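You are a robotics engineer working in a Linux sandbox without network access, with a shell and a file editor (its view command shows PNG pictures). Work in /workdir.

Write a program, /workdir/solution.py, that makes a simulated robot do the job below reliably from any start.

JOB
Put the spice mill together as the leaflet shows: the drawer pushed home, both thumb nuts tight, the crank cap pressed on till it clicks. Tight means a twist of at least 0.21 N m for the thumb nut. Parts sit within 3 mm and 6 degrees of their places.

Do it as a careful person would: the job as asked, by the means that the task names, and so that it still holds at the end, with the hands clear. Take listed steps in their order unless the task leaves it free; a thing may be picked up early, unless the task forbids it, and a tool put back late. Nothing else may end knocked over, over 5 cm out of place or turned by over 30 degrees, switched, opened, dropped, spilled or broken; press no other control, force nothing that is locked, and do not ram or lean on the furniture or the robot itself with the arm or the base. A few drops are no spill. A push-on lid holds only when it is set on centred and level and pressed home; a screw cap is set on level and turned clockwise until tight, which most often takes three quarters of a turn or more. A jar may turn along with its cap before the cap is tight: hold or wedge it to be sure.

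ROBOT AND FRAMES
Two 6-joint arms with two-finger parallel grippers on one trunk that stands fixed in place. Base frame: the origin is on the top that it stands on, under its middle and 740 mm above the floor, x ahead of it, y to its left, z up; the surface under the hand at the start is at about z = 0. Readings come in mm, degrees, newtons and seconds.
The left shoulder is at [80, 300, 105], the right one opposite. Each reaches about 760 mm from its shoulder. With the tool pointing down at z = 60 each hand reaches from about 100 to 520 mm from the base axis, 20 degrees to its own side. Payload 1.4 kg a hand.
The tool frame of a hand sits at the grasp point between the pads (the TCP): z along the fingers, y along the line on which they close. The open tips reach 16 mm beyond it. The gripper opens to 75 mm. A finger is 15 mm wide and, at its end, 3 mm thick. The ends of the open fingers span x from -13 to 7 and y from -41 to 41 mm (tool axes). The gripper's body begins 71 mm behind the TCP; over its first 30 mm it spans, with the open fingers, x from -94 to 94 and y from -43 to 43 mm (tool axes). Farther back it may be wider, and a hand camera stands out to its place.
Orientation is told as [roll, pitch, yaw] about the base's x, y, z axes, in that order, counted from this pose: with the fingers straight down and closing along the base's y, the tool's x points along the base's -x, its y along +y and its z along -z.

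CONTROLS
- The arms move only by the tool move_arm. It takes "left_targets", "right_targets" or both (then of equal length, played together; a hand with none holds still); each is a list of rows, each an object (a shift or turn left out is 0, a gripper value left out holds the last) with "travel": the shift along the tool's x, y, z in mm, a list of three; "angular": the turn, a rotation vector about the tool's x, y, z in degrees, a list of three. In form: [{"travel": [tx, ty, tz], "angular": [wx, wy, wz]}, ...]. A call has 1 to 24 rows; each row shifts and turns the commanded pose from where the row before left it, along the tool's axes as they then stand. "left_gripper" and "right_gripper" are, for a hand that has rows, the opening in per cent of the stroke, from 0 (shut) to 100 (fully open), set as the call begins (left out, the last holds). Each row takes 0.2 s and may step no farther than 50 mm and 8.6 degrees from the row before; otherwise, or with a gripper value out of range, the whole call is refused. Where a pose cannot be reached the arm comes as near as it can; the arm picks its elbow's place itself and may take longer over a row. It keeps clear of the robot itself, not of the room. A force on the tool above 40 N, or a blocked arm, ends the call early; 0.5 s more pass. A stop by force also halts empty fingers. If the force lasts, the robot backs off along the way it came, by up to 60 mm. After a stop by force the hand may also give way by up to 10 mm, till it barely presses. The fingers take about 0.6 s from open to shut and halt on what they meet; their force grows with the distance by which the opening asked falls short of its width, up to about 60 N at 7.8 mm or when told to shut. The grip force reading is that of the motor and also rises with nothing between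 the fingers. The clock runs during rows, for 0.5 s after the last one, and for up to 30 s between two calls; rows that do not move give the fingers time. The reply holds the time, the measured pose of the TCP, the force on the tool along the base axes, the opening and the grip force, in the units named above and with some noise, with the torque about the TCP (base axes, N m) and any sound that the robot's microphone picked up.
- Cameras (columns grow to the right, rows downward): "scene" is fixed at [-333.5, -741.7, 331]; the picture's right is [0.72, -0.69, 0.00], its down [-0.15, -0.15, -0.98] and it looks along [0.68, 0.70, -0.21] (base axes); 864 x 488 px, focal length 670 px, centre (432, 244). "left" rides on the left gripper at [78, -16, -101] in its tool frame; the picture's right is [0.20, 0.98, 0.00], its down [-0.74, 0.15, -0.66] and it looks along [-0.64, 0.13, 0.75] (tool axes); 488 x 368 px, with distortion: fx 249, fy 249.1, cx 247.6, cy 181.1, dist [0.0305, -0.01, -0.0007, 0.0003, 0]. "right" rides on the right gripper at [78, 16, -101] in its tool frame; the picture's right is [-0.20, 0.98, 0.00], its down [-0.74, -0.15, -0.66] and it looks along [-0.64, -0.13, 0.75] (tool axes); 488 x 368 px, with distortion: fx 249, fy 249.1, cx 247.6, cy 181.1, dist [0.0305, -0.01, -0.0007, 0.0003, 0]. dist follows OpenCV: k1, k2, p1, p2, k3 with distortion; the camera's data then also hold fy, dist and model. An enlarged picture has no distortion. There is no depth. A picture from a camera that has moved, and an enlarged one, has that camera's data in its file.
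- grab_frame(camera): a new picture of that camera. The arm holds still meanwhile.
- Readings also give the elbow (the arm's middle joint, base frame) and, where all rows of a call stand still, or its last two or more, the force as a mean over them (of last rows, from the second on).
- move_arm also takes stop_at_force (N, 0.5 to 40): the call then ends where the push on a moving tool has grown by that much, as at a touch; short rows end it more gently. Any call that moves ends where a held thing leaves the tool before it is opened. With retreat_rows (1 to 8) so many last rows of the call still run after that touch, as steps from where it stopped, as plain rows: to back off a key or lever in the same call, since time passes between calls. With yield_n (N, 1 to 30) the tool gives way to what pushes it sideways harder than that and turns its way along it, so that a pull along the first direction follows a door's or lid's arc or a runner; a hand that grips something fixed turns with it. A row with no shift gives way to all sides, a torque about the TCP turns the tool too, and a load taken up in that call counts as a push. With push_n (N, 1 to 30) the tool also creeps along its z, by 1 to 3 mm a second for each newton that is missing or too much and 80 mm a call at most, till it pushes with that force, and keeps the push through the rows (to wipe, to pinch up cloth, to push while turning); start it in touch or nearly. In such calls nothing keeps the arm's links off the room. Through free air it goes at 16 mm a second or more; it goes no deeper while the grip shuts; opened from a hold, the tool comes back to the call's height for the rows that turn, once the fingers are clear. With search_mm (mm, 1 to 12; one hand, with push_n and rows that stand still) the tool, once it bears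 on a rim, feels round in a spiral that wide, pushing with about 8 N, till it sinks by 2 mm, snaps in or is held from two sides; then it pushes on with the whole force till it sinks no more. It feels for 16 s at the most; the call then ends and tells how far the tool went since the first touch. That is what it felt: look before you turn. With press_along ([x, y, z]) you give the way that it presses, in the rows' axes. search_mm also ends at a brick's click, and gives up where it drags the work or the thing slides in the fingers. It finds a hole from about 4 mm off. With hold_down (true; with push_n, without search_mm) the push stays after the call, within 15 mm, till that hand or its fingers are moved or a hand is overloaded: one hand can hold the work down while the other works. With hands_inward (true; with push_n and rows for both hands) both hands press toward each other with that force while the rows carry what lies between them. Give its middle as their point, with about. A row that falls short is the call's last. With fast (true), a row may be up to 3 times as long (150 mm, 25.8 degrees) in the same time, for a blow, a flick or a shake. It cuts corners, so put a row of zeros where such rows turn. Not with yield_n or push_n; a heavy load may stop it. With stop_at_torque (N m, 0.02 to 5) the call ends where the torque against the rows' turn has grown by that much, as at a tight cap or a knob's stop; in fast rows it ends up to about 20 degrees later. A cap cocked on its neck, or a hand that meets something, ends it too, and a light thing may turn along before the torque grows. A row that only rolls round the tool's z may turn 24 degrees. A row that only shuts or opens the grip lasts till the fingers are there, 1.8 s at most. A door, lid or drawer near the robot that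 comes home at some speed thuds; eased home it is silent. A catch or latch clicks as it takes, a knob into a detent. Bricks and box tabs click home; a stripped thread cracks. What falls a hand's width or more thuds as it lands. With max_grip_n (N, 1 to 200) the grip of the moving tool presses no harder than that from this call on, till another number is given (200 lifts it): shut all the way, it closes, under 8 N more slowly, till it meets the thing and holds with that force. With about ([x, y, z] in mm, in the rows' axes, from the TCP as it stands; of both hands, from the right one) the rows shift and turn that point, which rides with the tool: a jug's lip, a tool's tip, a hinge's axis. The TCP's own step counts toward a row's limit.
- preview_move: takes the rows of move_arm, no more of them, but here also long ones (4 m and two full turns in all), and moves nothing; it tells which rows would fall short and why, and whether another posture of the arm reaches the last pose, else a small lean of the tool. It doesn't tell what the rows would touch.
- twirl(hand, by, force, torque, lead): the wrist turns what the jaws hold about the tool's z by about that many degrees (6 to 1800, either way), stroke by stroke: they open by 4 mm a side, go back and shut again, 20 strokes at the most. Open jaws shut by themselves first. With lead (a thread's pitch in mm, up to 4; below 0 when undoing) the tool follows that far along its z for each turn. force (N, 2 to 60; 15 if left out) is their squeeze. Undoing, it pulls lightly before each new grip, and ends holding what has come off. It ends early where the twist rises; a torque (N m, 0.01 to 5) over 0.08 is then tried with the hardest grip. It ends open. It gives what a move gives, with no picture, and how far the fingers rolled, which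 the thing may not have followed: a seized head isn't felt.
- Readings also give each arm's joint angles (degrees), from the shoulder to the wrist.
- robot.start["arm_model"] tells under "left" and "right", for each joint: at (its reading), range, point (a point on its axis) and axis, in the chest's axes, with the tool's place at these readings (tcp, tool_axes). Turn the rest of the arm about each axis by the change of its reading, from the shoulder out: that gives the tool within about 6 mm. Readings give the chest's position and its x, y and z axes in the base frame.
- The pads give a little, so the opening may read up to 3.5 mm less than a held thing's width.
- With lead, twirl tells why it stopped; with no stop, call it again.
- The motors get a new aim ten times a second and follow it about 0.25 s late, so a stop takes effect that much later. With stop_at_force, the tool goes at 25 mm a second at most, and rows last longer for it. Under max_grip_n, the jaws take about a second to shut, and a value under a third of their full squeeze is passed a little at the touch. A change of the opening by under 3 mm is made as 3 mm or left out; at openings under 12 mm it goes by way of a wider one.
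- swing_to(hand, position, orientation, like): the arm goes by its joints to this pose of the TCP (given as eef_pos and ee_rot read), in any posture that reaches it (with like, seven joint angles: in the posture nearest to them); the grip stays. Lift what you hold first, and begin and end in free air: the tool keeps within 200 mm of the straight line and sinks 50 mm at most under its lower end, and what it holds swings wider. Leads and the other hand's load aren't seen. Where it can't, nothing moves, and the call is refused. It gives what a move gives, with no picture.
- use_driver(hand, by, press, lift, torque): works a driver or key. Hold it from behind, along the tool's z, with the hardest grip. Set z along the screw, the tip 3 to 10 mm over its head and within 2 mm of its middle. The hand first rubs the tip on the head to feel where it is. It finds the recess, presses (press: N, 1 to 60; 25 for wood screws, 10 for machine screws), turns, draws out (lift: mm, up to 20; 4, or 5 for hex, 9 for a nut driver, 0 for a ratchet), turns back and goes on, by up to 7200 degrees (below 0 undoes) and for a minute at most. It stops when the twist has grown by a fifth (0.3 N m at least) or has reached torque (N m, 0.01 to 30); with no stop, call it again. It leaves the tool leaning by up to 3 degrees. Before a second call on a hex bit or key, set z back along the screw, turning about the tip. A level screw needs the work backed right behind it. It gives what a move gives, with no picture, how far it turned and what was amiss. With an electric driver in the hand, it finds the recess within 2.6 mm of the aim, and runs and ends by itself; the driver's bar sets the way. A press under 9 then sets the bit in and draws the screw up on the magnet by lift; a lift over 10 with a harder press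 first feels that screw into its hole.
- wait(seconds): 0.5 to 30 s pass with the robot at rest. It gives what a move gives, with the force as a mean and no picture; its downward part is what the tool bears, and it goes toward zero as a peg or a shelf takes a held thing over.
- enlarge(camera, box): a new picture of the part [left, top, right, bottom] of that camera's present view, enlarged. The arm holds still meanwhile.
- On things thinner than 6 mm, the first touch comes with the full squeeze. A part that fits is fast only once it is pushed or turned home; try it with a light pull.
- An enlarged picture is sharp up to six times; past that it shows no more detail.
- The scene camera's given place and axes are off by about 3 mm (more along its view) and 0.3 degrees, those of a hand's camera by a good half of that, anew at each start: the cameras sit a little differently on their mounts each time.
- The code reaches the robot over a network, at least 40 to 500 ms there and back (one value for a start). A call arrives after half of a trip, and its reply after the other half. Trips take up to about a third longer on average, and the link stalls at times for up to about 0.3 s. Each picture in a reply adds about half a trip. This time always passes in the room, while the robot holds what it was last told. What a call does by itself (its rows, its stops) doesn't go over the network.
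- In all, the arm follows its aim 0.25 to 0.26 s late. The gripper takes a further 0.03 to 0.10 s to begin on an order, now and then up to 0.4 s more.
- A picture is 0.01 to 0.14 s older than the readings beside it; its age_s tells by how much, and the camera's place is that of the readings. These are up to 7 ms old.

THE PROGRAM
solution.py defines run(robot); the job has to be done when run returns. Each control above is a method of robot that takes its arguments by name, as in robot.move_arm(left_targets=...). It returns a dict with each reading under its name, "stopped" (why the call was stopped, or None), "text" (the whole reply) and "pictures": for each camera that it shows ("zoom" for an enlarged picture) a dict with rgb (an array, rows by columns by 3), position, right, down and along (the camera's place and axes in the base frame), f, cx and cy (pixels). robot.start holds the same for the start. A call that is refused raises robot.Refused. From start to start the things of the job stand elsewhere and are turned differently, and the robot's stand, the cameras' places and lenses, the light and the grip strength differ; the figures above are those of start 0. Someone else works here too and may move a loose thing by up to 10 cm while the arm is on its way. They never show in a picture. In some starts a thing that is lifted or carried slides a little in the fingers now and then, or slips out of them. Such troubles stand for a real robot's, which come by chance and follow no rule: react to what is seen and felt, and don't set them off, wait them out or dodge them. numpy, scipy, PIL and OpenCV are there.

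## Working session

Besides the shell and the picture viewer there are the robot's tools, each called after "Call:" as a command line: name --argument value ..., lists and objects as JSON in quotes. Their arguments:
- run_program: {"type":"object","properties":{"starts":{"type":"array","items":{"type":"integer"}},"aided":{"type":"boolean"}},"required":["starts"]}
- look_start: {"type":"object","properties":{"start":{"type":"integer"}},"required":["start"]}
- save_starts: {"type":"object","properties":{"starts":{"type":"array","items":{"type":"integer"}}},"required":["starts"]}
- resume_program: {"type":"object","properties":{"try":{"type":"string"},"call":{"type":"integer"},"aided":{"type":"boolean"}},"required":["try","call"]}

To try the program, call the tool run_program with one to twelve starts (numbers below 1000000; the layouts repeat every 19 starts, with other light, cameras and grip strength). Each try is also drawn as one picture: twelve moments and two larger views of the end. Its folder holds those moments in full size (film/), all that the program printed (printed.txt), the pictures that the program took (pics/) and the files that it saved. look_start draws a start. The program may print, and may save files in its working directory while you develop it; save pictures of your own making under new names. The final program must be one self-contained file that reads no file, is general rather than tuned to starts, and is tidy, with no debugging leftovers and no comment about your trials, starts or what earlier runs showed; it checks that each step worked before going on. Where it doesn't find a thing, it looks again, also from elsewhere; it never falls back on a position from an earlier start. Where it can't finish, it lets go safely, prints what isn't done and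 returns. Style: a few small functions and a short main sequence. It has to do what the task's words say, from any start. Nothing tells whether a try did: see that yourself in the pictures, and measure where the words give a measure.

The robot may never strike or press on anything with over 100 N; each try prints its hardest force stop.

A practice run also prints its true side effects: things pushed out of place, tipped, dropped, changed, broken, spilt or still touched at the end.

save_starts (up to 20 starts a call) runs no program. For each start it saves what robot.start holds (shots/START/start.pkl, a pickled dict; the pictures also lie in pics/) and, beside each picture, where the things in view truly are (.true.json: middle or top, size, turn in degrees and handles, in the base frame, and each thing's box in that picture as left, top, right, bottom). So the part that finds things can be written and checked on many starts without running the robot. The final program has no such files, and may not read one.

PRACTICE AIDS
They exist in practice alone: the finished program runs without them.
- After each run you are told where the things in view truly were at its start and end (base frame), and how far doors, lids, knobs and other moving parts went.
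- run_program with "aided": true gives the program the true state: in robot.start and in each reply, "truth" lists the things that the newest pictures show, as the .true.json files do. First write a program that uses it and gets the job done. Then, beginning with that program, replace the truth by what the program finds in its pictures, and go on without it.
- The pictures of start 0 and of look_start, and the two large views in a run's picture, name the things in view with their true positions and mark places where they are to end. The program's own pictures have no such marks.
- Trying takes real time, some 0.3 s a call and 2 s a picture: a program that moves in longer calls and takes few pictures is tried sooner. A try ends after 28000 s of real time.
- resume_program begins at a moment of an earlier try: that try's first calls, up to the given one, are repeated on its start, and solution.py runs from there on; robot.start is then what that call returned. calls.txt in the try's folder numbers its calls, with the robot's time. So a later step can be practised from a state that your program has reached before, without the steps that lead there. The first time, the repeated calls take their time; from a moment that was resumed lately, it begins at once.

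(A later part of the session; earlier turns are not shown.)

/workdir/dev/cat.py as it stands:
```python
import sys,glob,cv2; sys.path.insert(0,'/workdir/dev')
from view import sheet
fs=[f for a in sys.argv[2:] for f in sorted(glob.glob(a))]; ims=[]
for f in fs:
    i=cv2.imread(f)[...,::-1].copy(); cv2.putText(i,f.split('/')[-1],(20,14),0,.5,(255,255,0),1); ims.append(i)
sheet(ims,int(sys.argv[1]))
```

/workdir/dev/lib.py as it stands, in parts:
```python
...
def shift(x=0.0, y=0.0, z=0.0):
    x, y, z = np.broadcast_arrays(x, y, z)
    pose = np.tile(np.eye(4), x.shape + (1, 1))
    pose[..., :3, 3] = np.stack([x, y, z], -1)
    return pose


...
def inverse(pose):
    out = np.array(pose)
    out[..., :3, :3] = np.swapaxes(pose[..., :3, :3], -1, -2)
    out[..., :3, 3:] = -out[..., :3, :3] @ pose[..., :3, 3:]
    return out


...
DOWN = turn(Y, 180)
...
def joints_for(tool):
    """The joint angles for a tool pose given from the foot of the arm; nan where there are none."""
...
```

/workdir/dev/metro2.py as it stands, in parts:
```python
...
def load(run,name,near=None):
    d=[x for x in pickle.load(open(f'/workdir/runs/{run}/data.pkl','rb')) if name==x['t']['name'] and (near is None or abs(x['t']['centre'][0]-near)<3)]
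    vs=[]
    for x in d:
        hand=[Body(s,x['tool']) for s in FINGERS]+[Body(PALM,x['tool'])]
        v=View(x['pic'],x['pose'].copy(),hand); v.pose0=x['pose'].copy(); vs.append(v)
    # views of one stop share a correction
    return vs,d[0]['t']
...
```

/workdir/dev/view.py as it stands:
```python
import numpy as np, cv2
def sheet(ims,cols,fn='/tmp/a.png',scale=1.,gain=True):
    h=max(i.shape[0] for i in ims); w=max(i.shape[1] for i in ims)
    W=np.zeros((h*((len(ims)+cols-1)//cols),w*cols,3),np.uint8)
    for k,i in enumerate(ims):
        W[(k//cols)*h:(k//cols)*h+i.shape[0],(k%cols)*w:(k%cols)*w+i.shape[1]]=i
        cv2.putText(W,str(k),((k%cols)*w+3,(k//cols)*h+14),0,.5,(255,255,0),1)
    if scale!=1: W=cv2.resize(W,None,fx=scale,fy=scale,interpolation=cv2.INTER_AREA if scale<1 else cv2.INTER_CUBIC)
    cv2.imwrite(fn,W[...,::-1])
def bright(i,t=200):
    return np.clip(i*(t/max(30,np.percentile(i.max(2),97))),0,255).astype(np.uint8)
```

Call:
run_program --starts '[4,3]' --aided true

```text
start 4: the program ran to its end; ended at 157 s after 104 calls; force stops 0; side effects: none; picture: runs/019_start4/film.png
truly, at the start (base frame, mm): spice drawer middle [243.0, 359.0, 35.0], turned -159.0 degrees; brass bush middle [209.0, 224.0, 9.0], turned -64.0 degrees; burr shaft middle [499.0, 265.0, 78.0], turned -157.0 degrees; ring burr middle [480.0, 366.0, 31.0], turned -146.0 degrees; copper hopper middle [493.0, 197.0, 36.0], turned 156.0 degrees; black pillar middle [473.0, -310.0, 48.0], turned -90.0 degrees; black pillar middle [473.0, -370.0, 48.0], turned -90.0 degrees; bridge bar middle [273.0, -260.0, 24.0], turned -90.0 degrees; white spacer middle [326.0, -274.0, 19.0], turned 159.0 degrees; red grind ring middle [196.0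, -417.0, 5.0], turned -156.0 degrees; mill crank middle [408.0, -250.0, 41.0], turned -90.0 degrees; thumb nut middle [495.0, -419.0, 13.0], turned -170.0 degrees; thumb nut middle [427.0, -325.0, 19.0], turned -168.0 degrees; red crank cap middle [341.0, -172.0, 21.0], turned -168.0 degrees; cream burr board middle [372.0, 311.0, 14.0], turned -92.0 degrees; cream parts board middle [373.0, -290.0, 13.0], turned -90.0 degrees
truly, at the end (base frame, mm): spice drawer middle [360.0, 10.0, 35.0], turned -90.0 degrees; brass bush middle [213.0, 225.0, 10.0], turned -22.0 degrees; burr shaft middle [499.0, 265.0, 78.0], turned -157.0 degrees; ring burr middle [480.0, 366.0, 31.0], turned -145.0 degrees; copper hopper middle [494.0, 197.0, 36.0], turned 156.0 degrees; black pillar middle [473.0, -310.0, 48.0], turned -90.0 degrees; black pillar middle [473.0, -370.0, 48.0], turned -90.0 degrees; bridge bar middle [273.0, -260.0, 24.0], turned -90.0 degrees; white spacer middle [326.0, -274.0, 19.0], turned 159.0 degrees; red grind ring middle [196.0, -417.0, 5.0], turned -156.0 degrees; mill crank middle [408.0, -250.0, 41.0], turned -90.0 degrees; thumb nut middle [495.0, -419.0, 13.0], turned -170.0 degrees; thumb nut middle [427.0, -325.0, 19.0], turned -168.0 degrees; red crank cap middle [341.0, -172.0, 21.0], turned -168.0 degrees; cream burr board middle [373.0, 311.0, 14.0], turned -92.0 degrees; mill body middle [371.0, 10.0, 87.0], turned -90.0 degrees

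start 3: the program ran to its end; ended at 366 s after 212 calls; force stops 0; side effects: mill hopper is still touched; picture: runs/019_start3/film.png
truly, at the start (base frame, mm): spice drawer middle [311.0, 249.0, 35.0], turned -173.0 degrees; brass bush middle [244.0, 164.0, 21.0], turned 32.0 degrees; burr shaft middle [504.0, 207.0, 78.0], turned 145.0 degrees; ring burr middle [454.0, 339.0, 31.0], turned 116.0 degrees; copper hopper middle [358.0, 142.0, 36.0], turned 109.0 degrees; black pillar middle [465.0, -374.0, 48.0], turned -90.0 degrees; black pillar middle [465.0, -434.0, 48.0], turned -90.0 degrees; bridge bar middle [265.0, -325.0, 24.0], turned -90.0 degrees; white spacer middle [365.0, -446.0, 19.0], turned 159.0 degrees; red grind ring middle [216.0, -303.0, 15.0], turned -52.0 degrees; mill crank middle [400.0, -314.0, 41.0], turned -90.0 degrees; thumb nut middle [479.0, -247.0, 19.0], turned 161.0 degrees; thumb nut middle [447.0, -298.0, 19.0], turned -18.0 degrees; red crank cap middle [308.0, -456.0, 21.0], turned 112.0 degrees; cream burr board middle [368.0, 251.0, 14.0], turned -87.0 degrees; cream parts board middle [365.0, -355.0, 13.0], turned -90.0 degrees
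truly, at the end (base frame, mm): spice drawer middle [360.0, -40.0, 35.0], turned -90.0 degrees; brass bush middle [370.0, -58.0, 89.0], turned 161.0 degrees; burr shaft middle [340.0, -109.0, 75.0], turned 152.0 degrees; ring burr middle [390.0, -39.0, 113.0], turned 90.0 degrees; copper hopper middle [408.0, -51.0, 161.0], turned 61.0 degrees; black pillar middle [465.0, -374.0, 48.0], turned -90.0 degrees; black pillar middle [465.0, -434.0, 48.0], turned -90.0 degrees; bridge bar middle [265.0, -325.0, 24.0], turned -90.0 degrees; white spacer middle [365.0, -446.0, 19.0], turned 159.0 degrees; red grind ring middle [216.0, -303.0, 15.0], turned -52.0 degrees; thumb nut middle [479.0, -247.0, 19.0], turned 161.0 degrees; thumb nut middle [447.0, -298.0, 19.0], turned -18.0 degrees; red crank cap middle [308.0, -456.0, 21.0], turned 112.0 degrees; mill body middle [370.0, -40.0, 87.0], turned -90.0 degrees; mill leaflet middle [634.0, -60.0, 133.0], turned -91.0 degrees; cream parts board middle [365.0, -355.0, 13.0], turned -90.0 degrees
```

```bash
cd /workdir; cat runs/019_start4/notes.txt; echo; cat runs/019_start3/notes.txt
```

```text
50 missing tilted nut
50 == saved 0 cpu 10 real 71 clock 72.50
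50 pick drawer left 16.53 [ 0.1 -0.3 -1. ] -0.31
53 slid [ 2.3 -2.2 4.8]
53 fit drawer 0.55 [ 0.7 -0.2 -1.2 0.1 -0.1 0.9]
55 at grasp [0.1 0.2 0.1 0.1 0.2 0.1]
56 gripped 16.60 17.40 48.30 [ 0.6 -0.7 1.  0.1 0.1 -0.1]
58 slid [-0.5 -0.1 -0.4]
58 fit drawer 0.72 [ 0.1 0.6 0.7 -0.1 -0.7 0.8]
58 place 5.25 12
64 mill 0.24 [ 0.8 -0.1 0. -0. -0.  0.9]
64 anchor 0.52 [ 0. 0. 0. 0. -0. -0.]
64 anchor 0.29 [ 1.3 -0.4 -0.1 0.  0.  0. ]
64 fit drawer 0.53 [-0.4 -0.3 0.1 0.2 0.5 -0.3]
64 miss [-11.  1.9 -0.9] [0. 0.] [ 0.2 0.8 -1.2]
69 mill 0.44 [ 2.1 0.1 -0.  0.  0. -0.9]
69 anchor 0.66 [-0.3 -0.1 -0.4 0.  0.  0. ]
69 anchor 0.51 [ 0.6 0. -0.7 0.  0.1 -0.1]
69 fit drawer 0.49 [ 1.  0.2 0.4 0. -0.3 0.1]
69 miss [-5.2 0.4 0.1] [0. 0.] [ 0.1 -0.2 1. ]
74 mill 0.43 [ 0.1 -0.3 -0.  0. -0. -0.2]
74 anchor 0.56 [-0.2 0.1 -0.4 0. -0. -0. ]
74 anchor 0.54 [ 0.6 0. -0.8 -0.  0.1 -0. ]
74 fit drawer 0.50 [ 0.4 -0. -0.3 -0.6 -0.1 -0.1]
74 miss [-2.5 -1.2 -0.1] [0. 0.] [-0.7 -0.3 -0.1]
78 pushed [ 5.8 1.6 -0.3] [-0.9 1.1 -1.4]
79 seated [-13.3  1.1  0.1  0.1  0.5 -0.2] [-1.4 0.7 -0.8]
83 mill 0.39 [ 0.1 -1.1 0. -0.  0. -0.1]
83 anchor 0.46 [ 0.2 0.1 0.4 0.  0. -0. ]
83 anchor 0.50 [ 0.5 0.4 -0.7 -0.1 0.1 -0. ]
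83 fit drawer 0.48 [-0.5 -0. -0.7 -0.1 -0.2 -0.2]
83 result [-12.5  1.1 -0.8 -0.  -0.2 -0.1]
83 shove drawer left 14.42 [ 0.8 0.3 -0.5]
87 slid [-0.3 2.9 1.6]
87 fit drawer 0.62 [-0.1 -0.2 0.3 0.6 -0.3 0.5]
91 at grasp [-0.6 -0.7 0.3 0. -0.1 -0.1]
92 gripped 16.90 17.40 52.30 [-0.4 -0.4 0.5 0. -0. -0. ]
93 shoved [-0.5 2.3 0.1 0.6 -0.5 0. ] [-2.7 1.6 0.2]
96 slid [-0.  0.7 0.7]
96 fit drawer 0.60 [-0.4 -0. -0.  0. -0.1 0.2]
96 result [-0.9 2.9 0.7 0.6 -0.6 0.3]
96 == saved 1 cpu 17 real 134 clock 145.50
96 pick bush left 14.75 [ 0.6 0.3 -0.7] -0.67
99 slid [ 1.4 -0.4 2.2]
99 fit bush 0.60 [-0.6 -0.4 0.1 0.4 0.1 0. ]
103 at grasp [-0.1 2.  0.5 -0.1 -0.1 0.1]
104 gripped 13.70 24.00 0.00 [-0.6 3. -1.3 -0.  0.1 0.2]
104 TROUBLE the bush is not between the fingers

52 missing tilted ring
52 == saved 0 cpu 12 real 78 clock 87.40
52 pick drawer left 19.43 [ 0. -0.5 -0.9] -0.50
55 slid [-1.4 -0.3 0.2]
55 fit drawer 0.63 [ 0.2 -0.9 -0.3 -0.3 -0.2 -0.2]
59 at grasp [-0.3 -2.  0.  0.3 0. -0.4]
60 gripped 16.80 17.40 48.00 [-0.2 -1.6 0.1 0.2 0. -0.5]
62 slid [ 0.1 -0.1 0.4]
62 fit drawer 0.66 [0.2 0.4 0.3 0.1 0.4 0.6]
62 place 6.77 0
67 mill 0.34 [ 1. -1.3 -0.  0. -0.  0.4]
67 anchor 0.63 [-0.4 0.1 -0.7 -0. -0. -0. ]
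67 anchor 0.35 [-0.1 -0.1 0.4 0. -0.  0. ]
67 fit drawer 0.51 [ 0.6 -0.1 0. -0.1 0.7 -0.1]
67 miss [-10.2 -0.3 -0.8] [0. 0.] [-0.6 1.2 -0.8]
72 mill 0.37 [ 0.1 0.3 -0.  0. -0. -0. ]
72 anchor 0.57 [-0.3 -0.1 -0.2 0. -0. -0. ]
72 anchor 0.33 [-0.1 0.1 -0.4 -0.  0. -0. ]
72 fit drawer 0.54 [-0.1 0.5 -0.  0.2 -0.7 0.5]
72 miss [-2.8 -0.2 1. ] [0. 0.] [ 0.2 -0.7 0.5]
75 mill 0.38 [ 0.  0.4 -0.  0.  0.  0.1]
75 anchor 0.60 [-0.2 -0.1 -0.3 0. -0. -0. ]
75 anchor 0.35 [-0.  0.1 -0.2 -0.  0. -0. ]
75 fit drawer 0.52 [-0.2 -0.1 0.1 0.  0. -0.1]
75 miss [-2.8 -1.4 0.2] [0. 0.] [ 0.1 -0.1 -0.4]
78 pushed [ 5.8 1.1 -0.1] [-0.7 0.6 -0.8]
79 seated [-0.7 0.5 -0.9 0.4 0.5 -0.4] [-2.8 2.5 0.4]
83 mill 0.40 [ 0.2 -0.4 0. -0.  0.  0.4]
83 anchor 0.64 [-0.3 0.1 0.1 0.  0. -0. ]
83 anchor 0.35 [-0. -0.  0.9 0. -0.1 0. ]
83 fit drawer 0.41 [ 1.5 0.3 -1.4 -0.2 -0.3 0. ]
83 result [ 1.4 0.7 -1.5 -0.2 -0.3 -0.3]
83 == saved 1 cpu 19 real 133 clock 145.10
83 pick bush left 15.95 [ 0.2 -0.7 -0.7] -0.74
87 slid [-1.2 -0.4 -0.1]
87 fit bush 0.62 [-0.1 0.4 0.1 0.  0.1 0. ]
89 at grasp [ 0.1 -0.  0.5 -0.  0.1 -0.3]
90 gripped 22.00 24.00 46.40 [-0.1 -0.4 1. -0.1 0.2 0. ]
92 slid [-0.6 -0.2 -0.1]
92 fit bush 0.63 [ 0.3 0.2 0.1 -0.1 -0.4 0. ]
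92 place 4.39 0
97 mill 0.49 [-2.  0.1 -0.  0.  0. -0.5]
97 anchor 0.71 [ 0.3 0. -0.3 0.  0.1 -0. ]
97 anchor 0.52 [ 0.4 -0.2 -0.4 0.  0.1 -0. ]
97 fit bush 0.50 [ 0.4 -0.3 0.1 -0.3 -0.2 0. ]
97 miss [2.8 0.9 9.5] [0. 0.] [0.2 0.2 0.6]
102 mill 0.47 [ 0.1 -0.8 -0.  0.  0. -0.3]
102 anchor 0.65 [ 0.1 0.7 -0.1 -0.  0.1 0. ]
102 anchor 0.57 [ 0.1 -0.3 -0.3 -0.  0.1 -0.1]
102 fit bush 0.49 [ 0.4 -0.1 -0.3 0.4 0.1 0. ]
102 miss [-1.2 3.6 0.3] [0. 0.] [ 0.2 -1.3 0.2]
107 mill 0.43 [-0.5 -0.4 -0.  0. -0.  0.4]
107 anchor 0.62 [-0.6 0.2 -0.1 0.  0.1 -0. ]
107 anchor 0.51 [ 0.4 -0.3 -0.1 0.  0.1 -0. ]
107 fit bush 0.50 [ 1.1 0.1 -0.1 -0.6 0. -0. ]
107 miss [ 0.1 -0.3 1.8] [0. 0.] [ 0.3 0.4 -0.5]
108 pushed [ 2.3 0.4 -3. ] [ 0.8 -0.2 0.8]
109 seated [-0. -1.5 0.9 -0.1 0.6 0.1] [ 1.3 -0.5 1.2]
113 mill 0.39 [ 0.7 1.1 0. -0.  0. -0.8]
113 anchor 0.66 [ 0.3 -0.  0.4 -0.2 0.1 0.1]
113 anchor 0.61 [-0. -1. -0.5 0.  0.1 -0. ]
113 fit bush 0.65 [ 0.1 0.4 0.1 -0.  0.2 0. ]
113 result [-0.6 0.7 0.1 0.2 -0.  0.8]
113 == saved 2 cpu 29 real 196 clock 196.90
113 pick shaft left 19.69 [ 0.8 -0.1 -0.6] -0.81
117 slid [-0. -0.1 -0.9]
117 fit shaft 0.53 [-0.8 -0.1 0.5 -0.3 -0.1 0. ]
120 at grasp [-0.2 -0.2 -0.7 0. -0.2 0. ]
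121 gripped 7.00 8.00 55.40 [-0.3 -0.3 -0.7 -0.1 -0.3 -0.2]
123 slid [-0. -0.4 0.1]
123 fit shaft 0.53 [-0.2 0.1 0.1 -0.1 -0.2 0. ]
123 place 6.74 0
128 mill 0.39 [ 0.3 0.1 -0. -0.  0.  0. ]
128 anchor 0.66 [-0.2 -0. -0.4 -0.1 0.  0. ]
128 anchor 0.61 [ 0. -0.4 -1.6 -0.  0.  0. ]
128 fit shaft 0.48 [ 0.8 -0.3 0.2 0.4 0.4 -0.2]
128 fit bush 0.62 [ 0.2 -0.1 0.1 0.2 -0.2 0. ]
128 miss [-0.3 2.8 7. ] [-0.4 -0.8] [ 0.2 -1.1 -0.2]
133 mill 0.41 [ 0.1 0.2 -0. -0. -0.  0.1]
133 anchor 0.64 [-0. -0.  0. -0.1 0.  0. ]
133 anchor 0.60 [-0.2 -0.6 -1.7 -0.  0.  0. ]
133 fit shaft 0.49 [-0.3 0. -0.5 -0.  0. -0.1]
133 fit bush 0.61 [ 0.1 0. -0. -0.  0.1 -0. ]
133 miss [-1.  0.8 2.3] [-0.3 -0.8] [-0.1 -0.3 -0.2]
138 mill 0.36 [-0.6 -1.3 -0. -0.  0.  0.1]
138 anchor 0.67 [-0.6 0.2 -0.2 -0.1 0. -0. ]
138 anchor 0.61 [ 0. -0.2 -1.6 -0.1 0.1 0. ]
138 fit shaft 0.46 [ 0.8 -0.2 0.2 -0.1 0. -0.1]
138 fit bush 0.62 [ 0.1 0.1 -0.1 -0.1 0.1 0. ]
138 miss [-0.7 0.3 2.3] [-0.2 -0.7] [-0. -0.2 -0.5]
142 pushed [ 0.8 1.6 -4.6] [ 0.2 0.8 -0.5]
143 seated [-0.7 0.2 -0.2 -0.3 -0.1 0. ] [-1.1 0.4 2.5]
147 mill 0.45 [ 0.5 1.9 -0. -0.  0. -0.1]
147 anchor 0.62 [-0.1 0. -0.1 -0.  0.  0. ]
147 anchor 0.60 [-0.1 -0.7 -2.2 -0.  0.1 -0.1]
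147 fit shaft 0.54 [ 0.4 0.8 0.2 -0.2 0.1 0.1]
147 result [-1.  1.1 0.2 0.2 0.1 0.1]
147 == saved 3 cpu 33 real 256 clock 247.10
147 pick burr left 14.64 [ 0.7 -0.5 -0.6] -0.81
151 slid [-0.3 -0. -1.2]
151 fit burr 0.62 [ 0.9 -0.4 -0.5 0.5 0.9 -0.3]
155 at grasp [-0.8 -0.  0.3 -0.2 -0.1 0.3]
156 gripped 57.40 58.00 53.10 [-1.1 0.3 0.1 -0.1 -0.3 0.5]
158 slid [-0. -0.3 0.9]
158 fit burr 0.63 [-0.6 0.  0.8 -0.9 -1.7 -1. ]
158 place -1.11 24
163 mill 0.38 [ 1. -0.7 -0. -0.  0. -0.1]
163 anchor 0.39 [-0. 0. -0. -0. 0. -0.]
163 anchor 0.55 [-0.4 -0.3 -1.1 -0.  0.  0. ]
163 fit burr 0.50 [ 0.  0.2 -0.6 0.9 0.4 0.8]
163 miss [-1.2 0.9 7.5] [0. 0.] [-0.5 -0.7 0.8]
168 mill 0.40 [ 0.8 0. -0.  0.  0.  0.1]
168 anchor 0.39 [ 0.  0.2 0. -0.  0. -0. ]
168 anchor 0.59 [-0.3 -0.3 -0.9 -0.  0.  0. ]
168 fit burr 0.49 [-0.1 -0.1 0.5 -0.8 0.5 -0.3]
168 miss [-1.7 -3.3 6. ] [0. 0.] [ 1.4 -0.4 -0.8]
173 mill 0.57 [-0.8 -0.9 -0. -0.  0. -0.2]
173 anchor 0.50 [-0.  0. -0.1 0.  0.  0. ]
173 anchor 0.62 [ 0.  0. -0.1 -0. -0. -0. ]
173 fit burr 0.50 [ 0.2 -0.1 -0.4 0.2 -0.1 -0.2]
173 miss [-1.  3.2 -0.1] [0. 0.] [-0.8 -0.5 0.3]
177 pushed [ -1.1  1.3 -11.1] [ 0.2 -1.3 -1.3]
178 seated [-0.1 0.5 27.2 -0. -0.2 -0.1] [-2.3 2.7 5.8]
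182 mill 0.38 [ 0. -0.7 -0.  0. -0. -0.3]
182 anchor 0.37 [-0.2 -0.2 -0.2 -0. -0. -0. ]
182 anchor 0.59 [ 0.6 0.3 0.8 -0.1 -0.  0. ]
182 fit burr 0.14 [ 0.7 0.2 0.3 1.2 -1.1 0.3]
182 result [-0.9 -1.4 0.3 -1.3 1.  0.6]
182 == saved 4 cpu 37 real 318 clock 296.50
182 pick hopper left 20.42 [ 0.7 -0.4 -0.7] -0.74
186 slid [-0.8 -1.5 -0.6]
186 fit hopper 0.68 [ 0.9 -0.4 -0.3 0.5 0.8 -0. ]
188 at grasp [-0.1 0.3 0.9 -0.1 -0.  0.3]
189 gripped 49.60 50.60 51.50 [-0.9 0.7 1.4 0. -0.1 0.3]
191 slid [ 0. -0.5 0.9]
191 fit hopper 0.71 [-0.3 0.1 0. -0.2 0.6 -0.5]
191 place 6.68 0
196 mill 0.19 [-1.4 0.6 -0.  0.  0.  0.2]
196 anchor 0.18 [-0.  0. -0.8 -0.  0.  0. ]
196 anchor 0.21 [-0.2 -0.2 -0.5 -0. -0. -0. ]
196 fit hopper 0.57 [ 0.7 -0.3 0.7 -0. -1.1 -0.1]
196 fit burr 0.14 [-0.2 -0.2 -0.2 0.6 -0.3 -0.1]
196 miss [18.6 -7.2 28.2] [-0.  0.2] [-5.5 -0.4 0.3]
201 mill 0.19 [-0.4 -1.2 -0. -0. -0. -0.4]
201 anchor 0.20 [-0.  0.1 -0.6 0. -0.  0. ]
201 anchor 0.20 [ 0.1 0.1 -0.1 -0. -0. -0. ]
201 fit hopper 0.47 [-0.8 -0.1 -0.3 0.2 0.1 -0. ]
201 fit burr 0.15 [ 0. -0.1 -0.2 0.4 0. -0.1]
201 miss [17.3 -5.5 26.1] [ 0. -0.1] [-5.3 0.  0.9]
206 mill 0.19 [-0. -0.7 -0. -0. -0. -0.1]
206 anchor 0.19 [-0.  0.1 -0.5 0. -0.  0. ]
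206 anchor 0.20 [ 0.1 0.1 -0.2 -0. -0. -0. ]
206 fit hopper 0.47 [-0.1 0.1 -0.1 0.  0.2 -0. ]
206 fit burr 0.16 [ 0.1 -0.1 -0.2 0.2 0.1 0. ]
206 miss [16.9 -5.6 25.7] [ 0.1 -0.3] [-5.2 0.2 0.7]
210 pushed [19.3 -8.8 25.8] [ 3.  3.9 10.8]
211 searched [ 20.9 -10.3 25.6] , -18.4, 0.0, 128.1, 18.8, 38.8, 0.4]
right_elbow: [-2.2, -312.0, 355.9]
left joints allow a turn about the tool's z of: [90.0, -140.0]
the left tool went since the first touch: [0.6, -1.4, -0.3]
chest position: [0.1, 0.1, 105.1]
chest axes: [[1.0, 0.0, 0.0001], [0.0, 1.0, 0.0], [-0.0001, 0.0, 1.0]]
212 TROUBLE the left arm stopped: stopped in row 6 (left hand): the arm was blocked; the commanded pose is now the measured one
```

View /workdir/runs/019_start3/film.png

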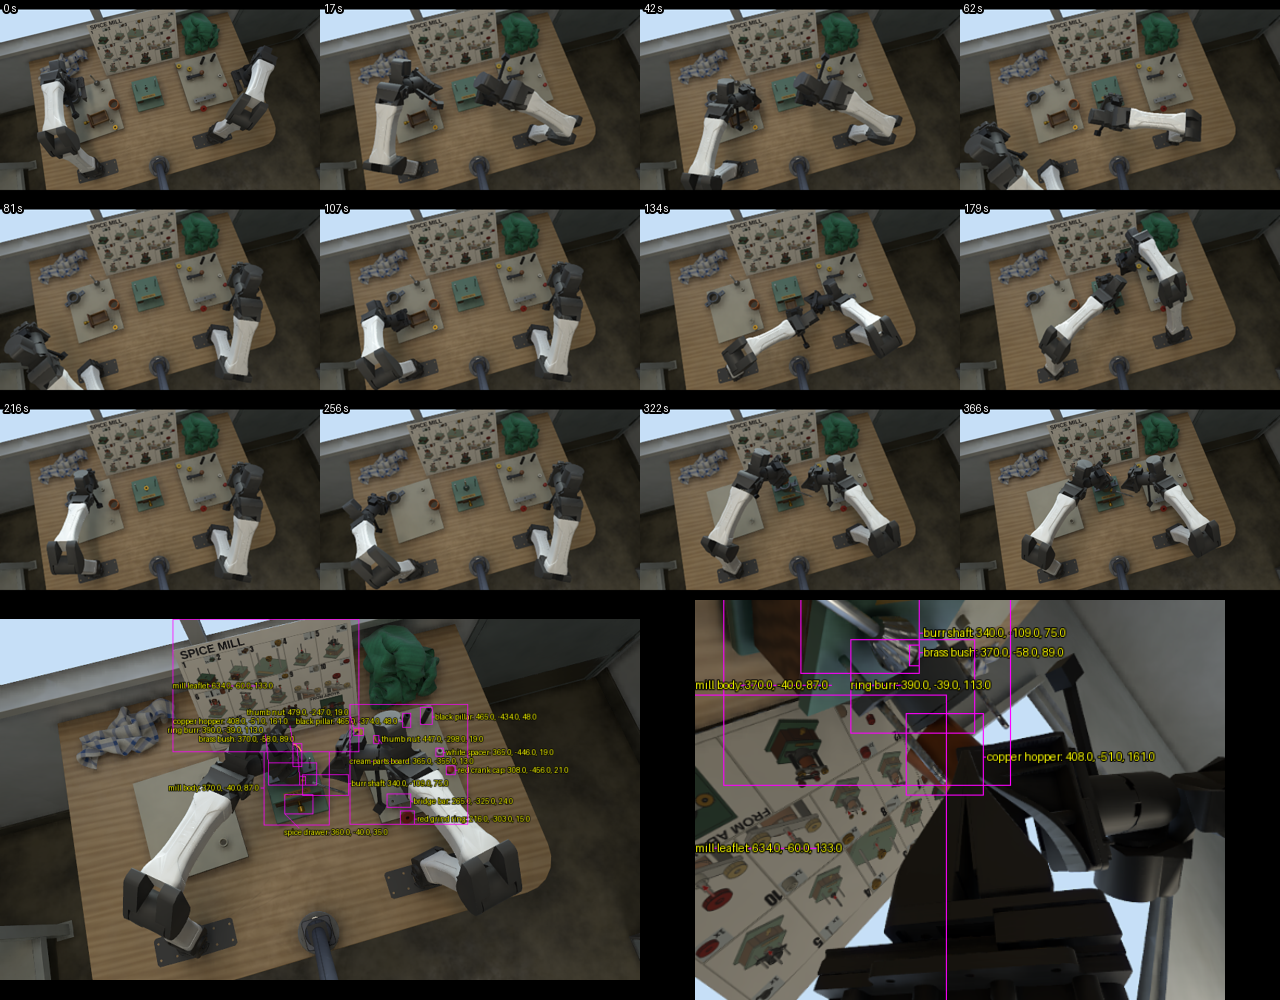

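```bash
cd /workdir; ls runs/019_start3/; ls runs/019_start3/pics | head -100 | tr '\n' ' '; python3 dev/cat.py 1 'runs/019_start3/fit0113*' 'runs/019_start3/fit0147*' 'runs/019_start3/fit0163*' 'runs/019_start3/fit0182*'
```

```text
calls.txt
film
film.png
fit0055_drawer.jpg
fit0062_drawer.jpg
fit0067_drawer.jpg
fit0072_drawer.jpg
fit0075_drawer.jpg
fit0083_drawer.jpg
fit0087_bush.jpg
fit0092_bush.jpg
fit0097_bush.jpg
fit0102_bush.jpg
fit0107_bush.jpg
fit0113_bush.jpg
fit0117_shaft.jpg
fit0123_shaft.jpg
fit0128_bush.jpg
fit0128_shaft.jpg
fit0133_bush.jpg
fit0133_shaft.jpg
fit0138_bush.jpg
fit0138_shaft.jpg
fit0147_shaft.jpg
fit0151_burr.jpg
fit0158_burr.jpg
fit0163_burr.jpg
fit0168_burr.jpg
fit0173_burr.jpg
fit0182_burr.jpg
fit0186_hopper.jpg
fit0191_hopper.jpg
fit0196_burr.jpg
fit0196_hopper.jpg
fit0201_burr.jpg
fit0201_hopper.jpg
fit0206_burr.jpg
fit0206_hopper.jpg
notes.txt
pics
printed.txt
solution.py
state_0.pkl
state_1.pkl
state_2.pkl
state_3.pkl
state_4.pkl
texts.txt
000_left.json 000_left.png 000_right.json 000_right.png 000_scene.json 000_scene.png 010_left.json 010_left.png 013_right.json 013_right.png 015_zoom.json 015_zoom.png 018_zoom.json 018_zoom.png 021_zoom.json 021_zoom.png 023_zoom.json 023_zoom.png 026_zoom.json 026_zoom.png 028_zoom.json 028_zoom.png 030_zoom.json 030_zoom.png 033_zoom.json 033_zoom.png 037_zoom.json 037_zoom.png 039_zoom.json 039_zoom.png 042_zoom.json 042_zoom.png 045_zoom.json 045_zoom.png 047_zoom.json 047_zoom.png 049_zoom.json 049_zoom.png 052_zoom.json 052_zoom.png 055_zoom.json 055_zoom.png 059_left.json 059_left.png 063_right.json 063_right.png 065_right.json 065_right.png 071_zoom.json 071_zoom.png 079_zoom.json 079_zoom.png 084_zoom.json 084_zoom.png 085_zoom.json 085_zoom.png 090_zoom.json 090_zoom.png 091_zoom.json 091_zoom.png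 093_zoom.json 093_zoom.png 095_zoom.json 095_zoom.png 103_zoom.json 103_zoom.png 104_zoom.json 104_zoom.png 109_zoom.json 109_zoom.png 115_zoom.json 115_zoom.png 120_zoom.json 120_zoom.png 121_zoom.json 121_zoom.png 125_zoom.json 125_zoom.png 126_zoom.json 126_zoom.png 131_zoom.json 131_zoom.png 132_zoom.json 132_zoom.png 137_zoom.json 137_zoom.png 138_zoom.json 138_zoom.png 143_zoom.json 143_zoom.png 150_zoom.json 150_zoom.png 154_zoom.json 154_zoom.png 155_zoom.json 155_zoom.png 160_zoom.json 160_zoom.png 161_zoom.json 161_zoom.png 
```

View /tmp/a.png

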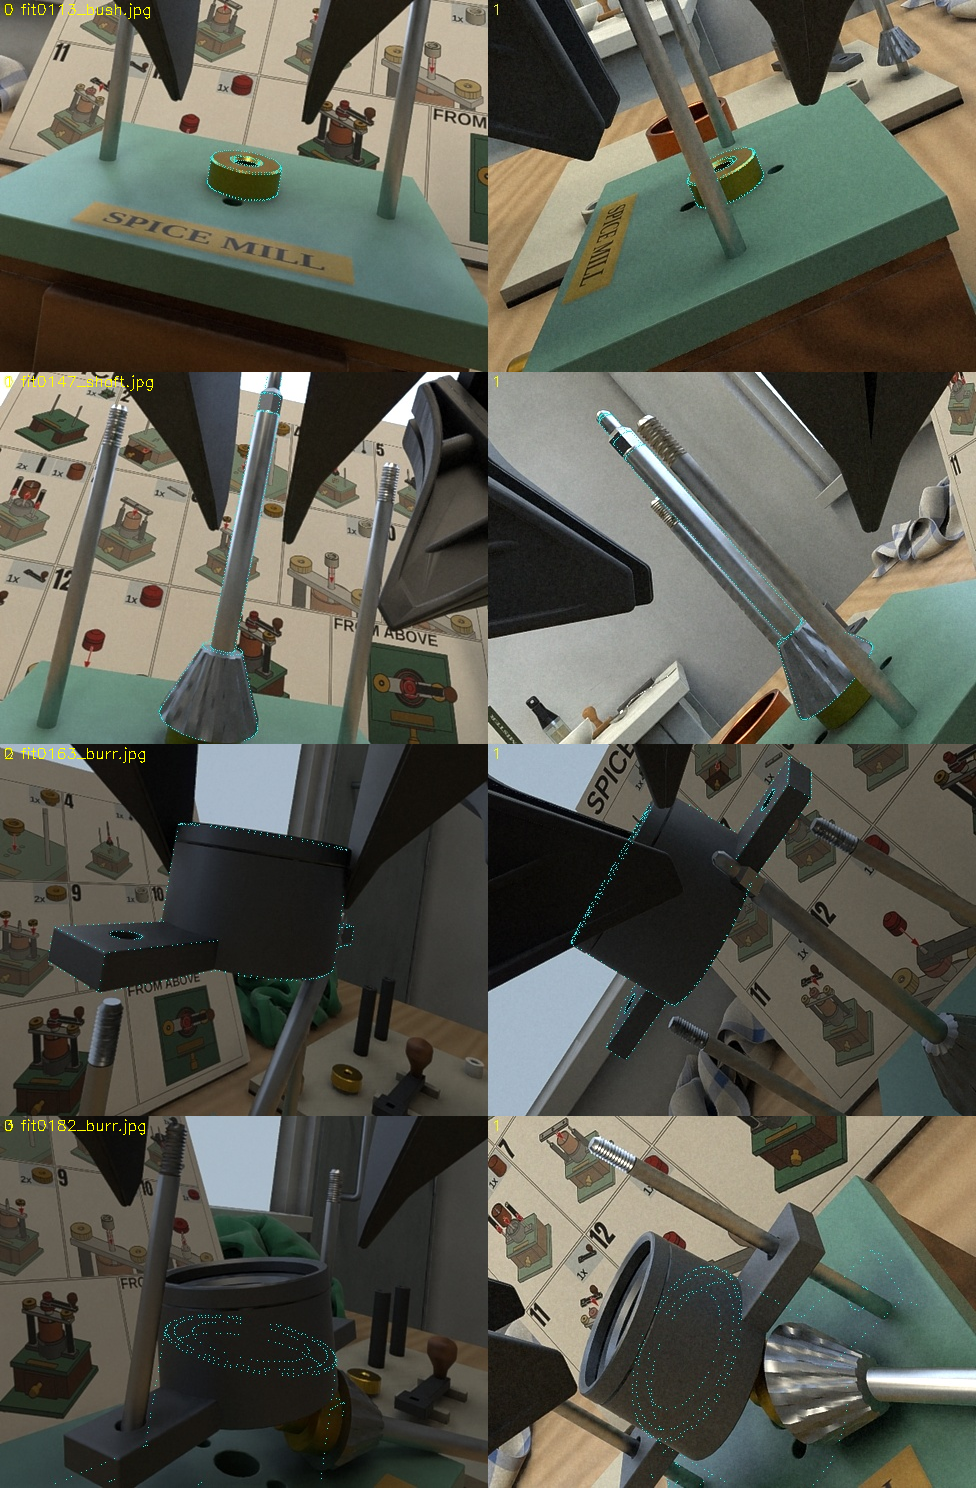

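```bash
cd /workdir; sed -n '156,163p' runs/019_start3/texts.txt | cut -c1-700; sed -n 150,165p runs/019_start3/calls.txt | cut -c1-300
```

```text
156 move_arm {'left_gripper': 64.0} clock: 264.3 | left_eef_pos: [455.4, 338.2, 34.9] | left_ee_rot: [-7.5, -50.5, -27.1] | left_force: [0.6, -0.1, 0.3] | left_mean force: [0.33, -0.85, -0.11] | left_ft_torque: [-0.04, 0.08, 0.05] | left_finger_gap: 57.4 | left_finger_force: 53.1 | left_joint angles: [-18.0, 11.8, 0.0, 122.9, 9.9, 50.6, -35.6] | left_elbow: [130.2, 323.0, 363.1] | right_eef_pos: [272.1, -398.3, 312.0] | right_ee_rot: [-0.6, -58.3, -23.9] | right_force: [-0.3, -0.6, 1.1] | right_mean force: [0.46, -0.33, 0.76] | right_ft_torque: [-0.04, -0.02, -0.01] | right_finger_gap: 0.0 | right_finger_force: 42.4 | right_joint angles: [-24.9, -37.7, 0.0, 101.6, 57.8, 89.7, -0.5] | right_e
157 move_arm {} clock: 266.2 | left_eef_pos: [445.7, 335.6, 65.9] | left_ee_rot: [-10.2, -48.1, -24.8] | left_force: [-0.5, 0.2, -3.8] | left_ft_torque: [-0.03, -0.04, -0.03] | left_finger_gap: 57.4 | left_finger_force: 53.4 | left_joint angles: [-17.8, 8.1, 0.0, 118.0, 21.5, 51.2, -35.5] | left_elbow: [114.0, 317.1, 366.0] | right_eef_pos: [272.1, -398.2, 311.9] | right_ee_rot: [-0.6, -58.3, -23.9] | right_force: [-0.9, -0.1, 0.9] | right_ft_torque: [0.0, -0.01, -0.02] | right_finger_gap: 0.0 | right_finger_force: 42.1 | right_joint angles: [-24.9, -37.7, 0.0, 101.6, 57.8, 89.7, -0.5] | right_elbow: [-68.1, -240.0, 314.0] | left joints allow a turn about the tool's z of: [80.0, -160.0] | ch
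158 enlarge {'camera': 'left', 'box': [56, 0, 448, 296]} 1.26 times; it has an f, cx and cy of its own
159 move_arm {} clock: 271.0 | left_eef_pos: [382.4, -18.1, 210.0] | left_ee_rot: [-7.0, -44.0, -52.1] | left_force: [-1.8, 1.9, -4.5] | left_ft_torque: [0.0, 0.04, -0.02] | left_finger_gap: 57.4 | left_finger_force: 53.0 | left_joint angles: [39.9, 12.6, 0.0, 79.4, 45.7, 74.6, -9.1] | left_elbow: [119.9, 250.1, 363.1] | right_eef_pos: [272.1, -398.2, 311.7] | right_ee_rot: [-0.6, -58.3, -24.0] | right_force: [0.6, 0.3, 0.8] | right_ft_torque: [-0.02, -0.02, 0.0] | right_finger_gap: 0.0 | right_finger_force: 42.3 | right_joint angles: [-24.9, -37.7, 0.0, 101.6, 57.8, 89.7, -0.5] | right_elbow: [-68.1, -240.0, 314.0] | left joints allow a turn about the tool's z of: [110.0, -130.0] | chest po
160 move_arm {} clock: 274.0 | left_eef_pos: [382.1, -18.4, 210.3] | left_ee_rot: [-7.0, -44.1, -52.2] | left_force: [-0.7, 0.5, -3.5] | left_ft_torque: [0.02, 0.06, -0.01] | left_finger_gap: 57.4 | left_finger_force: 53.0 | left_joint angles: [39.9, 12.6, 0.0, 79.4, 45.7, 74.6, -9.1] | left_elbow: [119.9, 250.1, 363.1] | right_eef_pos: [313.9, -117.8, 234.9] | right_ee_rot: [70.2, -34.8, -19.5] | right_force: [0.3, -0.1, -0.4] | right_ft_torque: [-0.05, 0.02, -0.01] | right_finger_gap: 0.0 | right_finger_force: 42.6 | right_joint angles: [9.3, -30.0, 0.0, 133.1, 11.0, 43.0, 35.4] | right_elbow: [-50.2, -317.9, 334.0] | right joints allow a turn about the tool's z of: [80.0, -160.0] | chest 
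161 move_arm {} clock: 275.4 | left_eef_pos: [390.9, -28.3, 205.4] | left_ee_rot: [-5.9, -49.1, -53.6] | left_force: [2.9, -1.4, 0.4] | left_ft_torque: [0.0, 0.09, 0.03] | left_finger_gap: 57.4 | left_finger_force: 53.6 | left_joint angles: [40.0, 11.1, 0.0, 85.1, 36.5, 74.0, -9.2] | left_elbow: [114.0, 255.0, 364.0] | right_eef_pos: [313.6, -117.5, 234.7] | right_ee_rot: [70.2, -34.8, -19.4] | right_force: [-0.2, 0.0, 1.0] | right_ft_torque: [0.0, 0.01, -0.03] | right_finger_gap: 0.0 | right_finger_force: 42.6 | right_joint angles: [9.3, -30.0, 0.0, 133.1, 11.0, 43.0, 35.4] | right_elbow: [-50.2, -317.9, 334.0] | left joints allow a turn about the tool's z of: [110.0, -130.0] | chest positi
162 enlarge {'camera': 'left', 'box': [103, 0, 415, 234]} 1.58 times; it has an f, cx and cy of its own
163 enlarge {'camera': 'right', 'box': [129, 19, 317, 161]} 2.61 times; it has an f, cx and cy of its own
150 257.2 s move_arm
151 257.5 s enlarge
152 259.1 s move_arm
153 260.6 s move_arm
154 261.8 s move_arm
155 262.9 s move_arm
156 264.3 s move_arm
157 266.2 s move_arm
158 266.4 s enlarge
159 271.0 s move_arm
160 274.0 s move_arm
161 275.4 s move_arm
162 275.6 s enlarge
163 276.0 s enlarge
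164 277.5 s move_arm
165 278.7 s move_arm
```

```bash
cd /workdir; python3 dev/cat.py 2 'runs/019_start4/fit0099*' 'runs/019_start4/pics/1[2-9]*zoom.png' 'runs/019_start3/fit0158*' 'runs/019_start3/fit0151*'; ls runs/019_start4/pics | tail -4; cat dev/t6.py; cat dev/t3.py dev/t4.py
```

```text
116_zoom.json
116_zoom.png
120_zoom.json
120_zoom.png
def run(robot):
    import sys,pickle,re; sys.path.insert(0,'/workdir/dev')
    import dbg
    cell=Cell(robot); cell.unseen.pose=None
    for a in cell.arms: rise(a)
    for a in cell.arms: cell.park(a)
    arm=cell.arms[dbg.startno()%2]; s=np.sign(arm.foot[1,3]); log=[]
    q0=np.array([-20*s,0,95,50,0,0.]); cell.travel(arm,q0); arm.reset_aim(q0)
    def preview(path):
        poses=frames(np.array([q0,*path]))[-1]; steps=untwist(inverse(poses[:-1])@poses[1:])
        r=robot.preview_move(**{arm.name+'_targets':[{"travel":x[:3].tolist(),"angular":x[3:].tolist()} for x in steps]})
        return r
    N=40000
    P=np.c_[RANDOM.uniform(-20,330,N),s*RANDOM.uniform(-330,640,N),RANDOM.uniform(10,260,N)]
    T=shift(*P.T)@turn(Z,RANDOM.uniform(-180,180,N))@turn(Y,RANDOM.uniform(0,80,N))@DOWN@turn(Z,RANDOM.uniform(-180,180,N))
    Q=arm.solve(T); Q=Q[leeway(Q)>1][:3000]
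    own=clearance(arm,Q,30,[],enough=60); mast=clearance(arm,Q,30,[Body(MAST,np.eye(4))],enough=60); tools=frames(Q)[-1]
    low=np.array([apply(t,HAND_SPHERES[:,:3])[:,2].min() for t in tools])
    A=Q[(own<5)&(low>20)][:90]; B=Q[(mast<-5)&(own>20)][:50]
    for q in [*A,*B]:
        path=np.linspace(q0,q,25)[1:]; r=preview(path); log.append((path,r['text']))
        if len(log)<4: print({k:v for k,v in r.items() if k!='pictures'})
    pickle.dump((arm.name,q0,cell.other(arm).aim,log),open('data.pkl','wb'))
def run(robot):
    import sys,time,types,pickle; sys.path.insert(0,'/workdir/dev')
    Cell.in_sight=lambda *a:True
    cell=Cell(robot); prepare(cell); A,B=cell.arms; data=[]
    for roll,tilt,gap in ((0,60,30),(-85,70,30),(85,70,60)):
        T=shift(300,-120,330)@turn(Z,25)@turn(Y,-tilt)@DOWN@turn(Z,roll)
        cell.park(A); cell.travel(B,B.solve(T)); B.grip(gap); T=B.tool; c=apply(T,(-25,0,-60))
        for d in ((0,1,0),(0,-1,0),(1,0,0),(-1,0,0),(0,0,1)):
            w=T[:3,:3]@np.array(d,float)
            j,cams=cell.viewpoints(A,c,(230,330),20000); a=angle_between(cams[:,:3,3]-c,w)
            if a.min()>28: continue
            try: cell.look_from(A,c,(230,330),lambda way:-angle_between(way,w)/5)
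            except Trouble as e: print(e); continue
            v=A.picture(c,95)
            data.append(dict(pic=dict(rgb=v.rgb,f=v.focal[0],fy=v.focal[1],cx=v.centre[0]+.5,cy=v.centre[1]+.5),pose=inverse(T)@v.pose,gap=B.gap))
    pickle.dump(data,open('data.pkl','wb')); print(len(data))
def run(robot):
    import sys,time,types,pickle; sys.path.insert(0,'/workdir/dev')
    import dbg
    cell=Cell(robot); prepare(cell); arm=cell.arms[dbg.startno()%2]; s=np.sign(arm.foot[1,3])
    T0=cell.mill.pose@shift(-10,0,215)@turn(Z,-s*35)@turn(Y,-48)@DOWN
    cell.unseen.pose=None; cell.travel(arm,arm.solve(T0)); arm.grip(60)
    q=arm.solve(T0); log=[]; n=arm.name
    for j in range(6):
        for a in np.r_[np.arange(0,1.6,.25),np.arange(1.25,-1.6,-.25),np.arange(-1.25,.1,.25)]:
            arm.play([q+np.eye(6)[j]*a]); r=arm.reply
            g=robot.enlarge(camera=n,box=[100,20,380,230]); p=g['pictures']['zoom']
            log.append(dict(j=j,a=a,aim=arm.aim,r={k:v for k,v in r.items() if k!='pictures'},g={k:v for k,v in g.items() if k!='pictures'},pic=p))
    pickle.dump((log,n,arm.errors,arm.given_mount,cell.mill.pose),open('data.pkl','wb'))
```

View /tmp/a.png

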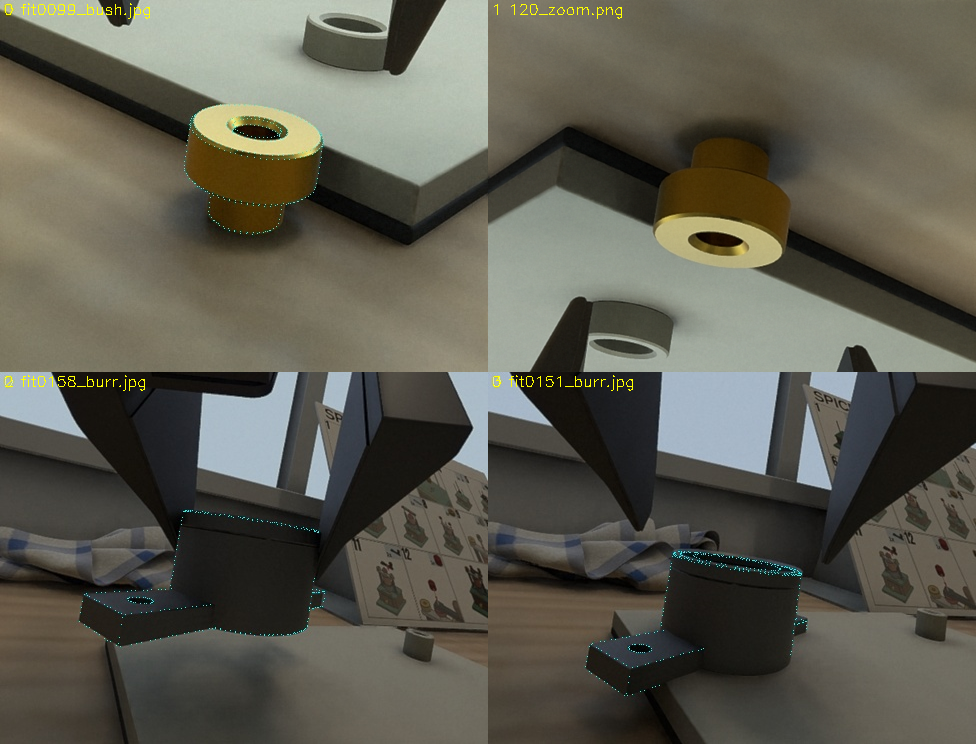

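```bash
cd /workdir; ls runs; ls runs/*/data.pkl; cat > /tmp/j.py <<'E'
import sys,pickle,glob; sys.path.insert(0,'/workdir/dev')
from lib import *
np.set_printoptions(precision=2,suppress=True,linewidth=220)
for f in sorted(glob.glob('/workdir/runs/*/data.pkl')):
    d=pickle.load(open(f,'rb'))
    if isinstance(d,tuple) and len(d)==5 and isinstance(d[0],list) and 'j' in d[0][0]:
        log,n=d[:2]; foot=shift(60,300*(1 if n=='left' else -1),0); print(f,n)
        for j in range(6):
            A=[];M=[]
            for l in log:
                if l['j']==j:
                    r=l['g'] if n+'_eef_pos' in l['g'] else l['r']
                    p=shift(*r[n+'_eef_pos']); p[:3,:3]=Rotation.from_euler('xyz',r[n+'_ee_rot'],degrees=True).as_matrix()
                    m=joints_for(inverse(foot)@p@DOWN); A.append(l['a']); M.append(l['aim'][j]-m[j])
            print(j,np.array(M))
        print(np.array(A))
E
python3 /tmp/j.py
```

```text
002_start3
003_start0
004_start14
004_start3
005_start11
005_start8
006_start3
007_start14
008_start14
009_start15
009_start8
010_start11
010_start13
010_start15
010_start8
011_start11
011_start12
011_start15
011_start9
012_start15
012_start4
013_start14
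014_start4
014_start5
015_start4
015_start5
016_start0
016_start4
017_start4
017_start5
018_start0
018_start4
019_start3
019_start4
runs/004_start14/data.pkl
runs/004_start3/data.pkl
runs/005_start11/data.pkl
runs/005_start8/data.pkl
runs/006_start3/data.pkl
runs/008_start14/data.pkl
runs/010_start13/data.pkl
runs/010_start8/data.pkl
runs/011_start11/data.pkl
runs/011_start12/data.pkl
runs/011_start9/data.pkl
runs/012_start15/data.pkl
runs/012_start4/data.pkl
runs/013_start14/data.pkl
runs/015_start4/data.pkl
runs/015_start5/data.pkl
runs/017_start4/data.pkl
runs/017_start5/data.pkl
/workdir/runs/015_start4/data.pkl left
0 [-0.27 -0.12 -0.12  0.04  0.19  0.27  0.16  0.04 -0.18 -0.36 -0.42 -0.41 -0.42 -0.43 -0.28 -0.24 -0.18 -0.33 -0.24 -0.22 -0.01  0.19  0.17  0.14  0.22]
1 [ 0.24  0.49  0.65  0.6   0.7   0.75  0.86  0.59  0.33  0.08 -0.18 -0.43 -0.6  -0.83 -0.6  -0.62 -0.59 -0.76 -0.67 -0.42 -0.15  0.08  0.33  0.52  0.84]
2 [-0.24 -0.12 -0.2   0.12  0.19  0.15  0.06 -0.07 -0.42 -0.55 -0.33 -0.19 -0.44 -0.68 -0.52 -0.5  -0.47 -0.69 -0.36 -0.03  0.16  0.07 -0.    0.03  0.02]
3 [-0.01  0.27  0.24  0.5   0.69  0.8   0.49  0.11 -0.15 -0.24 -0.5  -0.6  -0.63 -0.78 -0.98 -0.46 -0.71 -0.7  -0.87 -0.65 -0.17 -0.06  0.12  0.38  0.12]
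4 [ 0.24 -0.07  0.31  0.01  0.29  0.56  0.46  0.05 -0.04 -0.35 -0.25 -0.51 -0.41 -0.46 -0.63 -0.47 -0.37 -0.3  -0.64 -0.35 -0.21  0.2   0.43  0.16  0.44]
5 [ 0.08  0.26  0.51  0.32  0.33  0.6   0.49  0.25  0.05 -0.21 -0.41 -0.27 -0.52 -0.4  -0.36 -0.24 -0.42 -0.46 -0.27 -0.1   0.25  0.49  0.27  0.47  0.45]
[ 0.    0.25  0.5   0.75  1.    1.25  1.5   1.25  1.    0.75  0.5   0.25  0.   -0.25 -0.5  -0.75 -1.   -1.25 -1.5  -1.25 -1.   -0.75 -0.5  -0.25  0.  ]
/workdir/runs/015_start5/data.pkl right
0 [-0.18 -0.04  0.13  0.05  0.13  0.15  0.13  0.02 -0.05 -0.29 -0.15 -0.25 -0.08 -0.25 -0.2  -0.14 -0.15 -0.09 -0.27 -0.03  0.1   0.22  0.35  0.28  0.36]
1 [ 0.17  0.41  0.48  0.69  0.58  0.39  0.71  0.35  0.2  -0.05 -0.28 -0.55 -0.78 -0.98 -0.87 -0.81 -0.94 -1.01 -0.72 -0.29 -0.02  0.14  0.38  0.67  0.92]
2 [-0.83 -0.5  -0.25 -0.08 -0.58 -0.24 -0.1  -0.32 -0.58 -0.44 -0.7  -0.73 -0.44 -0.66 -0.92 -0.89 -0.37 -0.35 -0.46 -0.3  -0.83 -0.41 -0.27 -0.2  -0.42]
3 [ 0.44  0.72  0.37  0.59  0.78  0.44  0.86  0.48  0.23  0.04 -0.16 -0.41 -0.53  0.1  -0.2  -0.2  -0.48 -0.6   0.15  0.54  0.31  0.51  0.53  0.69  0.12]
4 [-0.05  0.27  0.04  0.3   0.56  0.33  0.34  0.18 -0.1  -0.47  0.03 -0.3  -0.11 -0.25 -0.52 -0.36 -0.43 -0.34 -0.4  -0.15  0.19  0.41  0.25  0.15  0.51]
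5 [ 0.13  0.25  0.5   0.43  0.34  0.57  0.5   0.25  0.01 -0.15 -0.37 -0.22 -0.46 -0.25 -0.17 -0.43 -0.22 -0.44 -0.4  -0.15  0.09  0.37  0.16  0.43  0.33]
[ 0.    0.25  0.5   0.75  1.    1.25  1.5   1.25  1.    0.75  0.5   0.25  0.   -0.25 -0.5  -0.75 -1.   -1.25 -1.5  -1.25 -1.   -0.75 -0.5  -0.25  0.  ]
```

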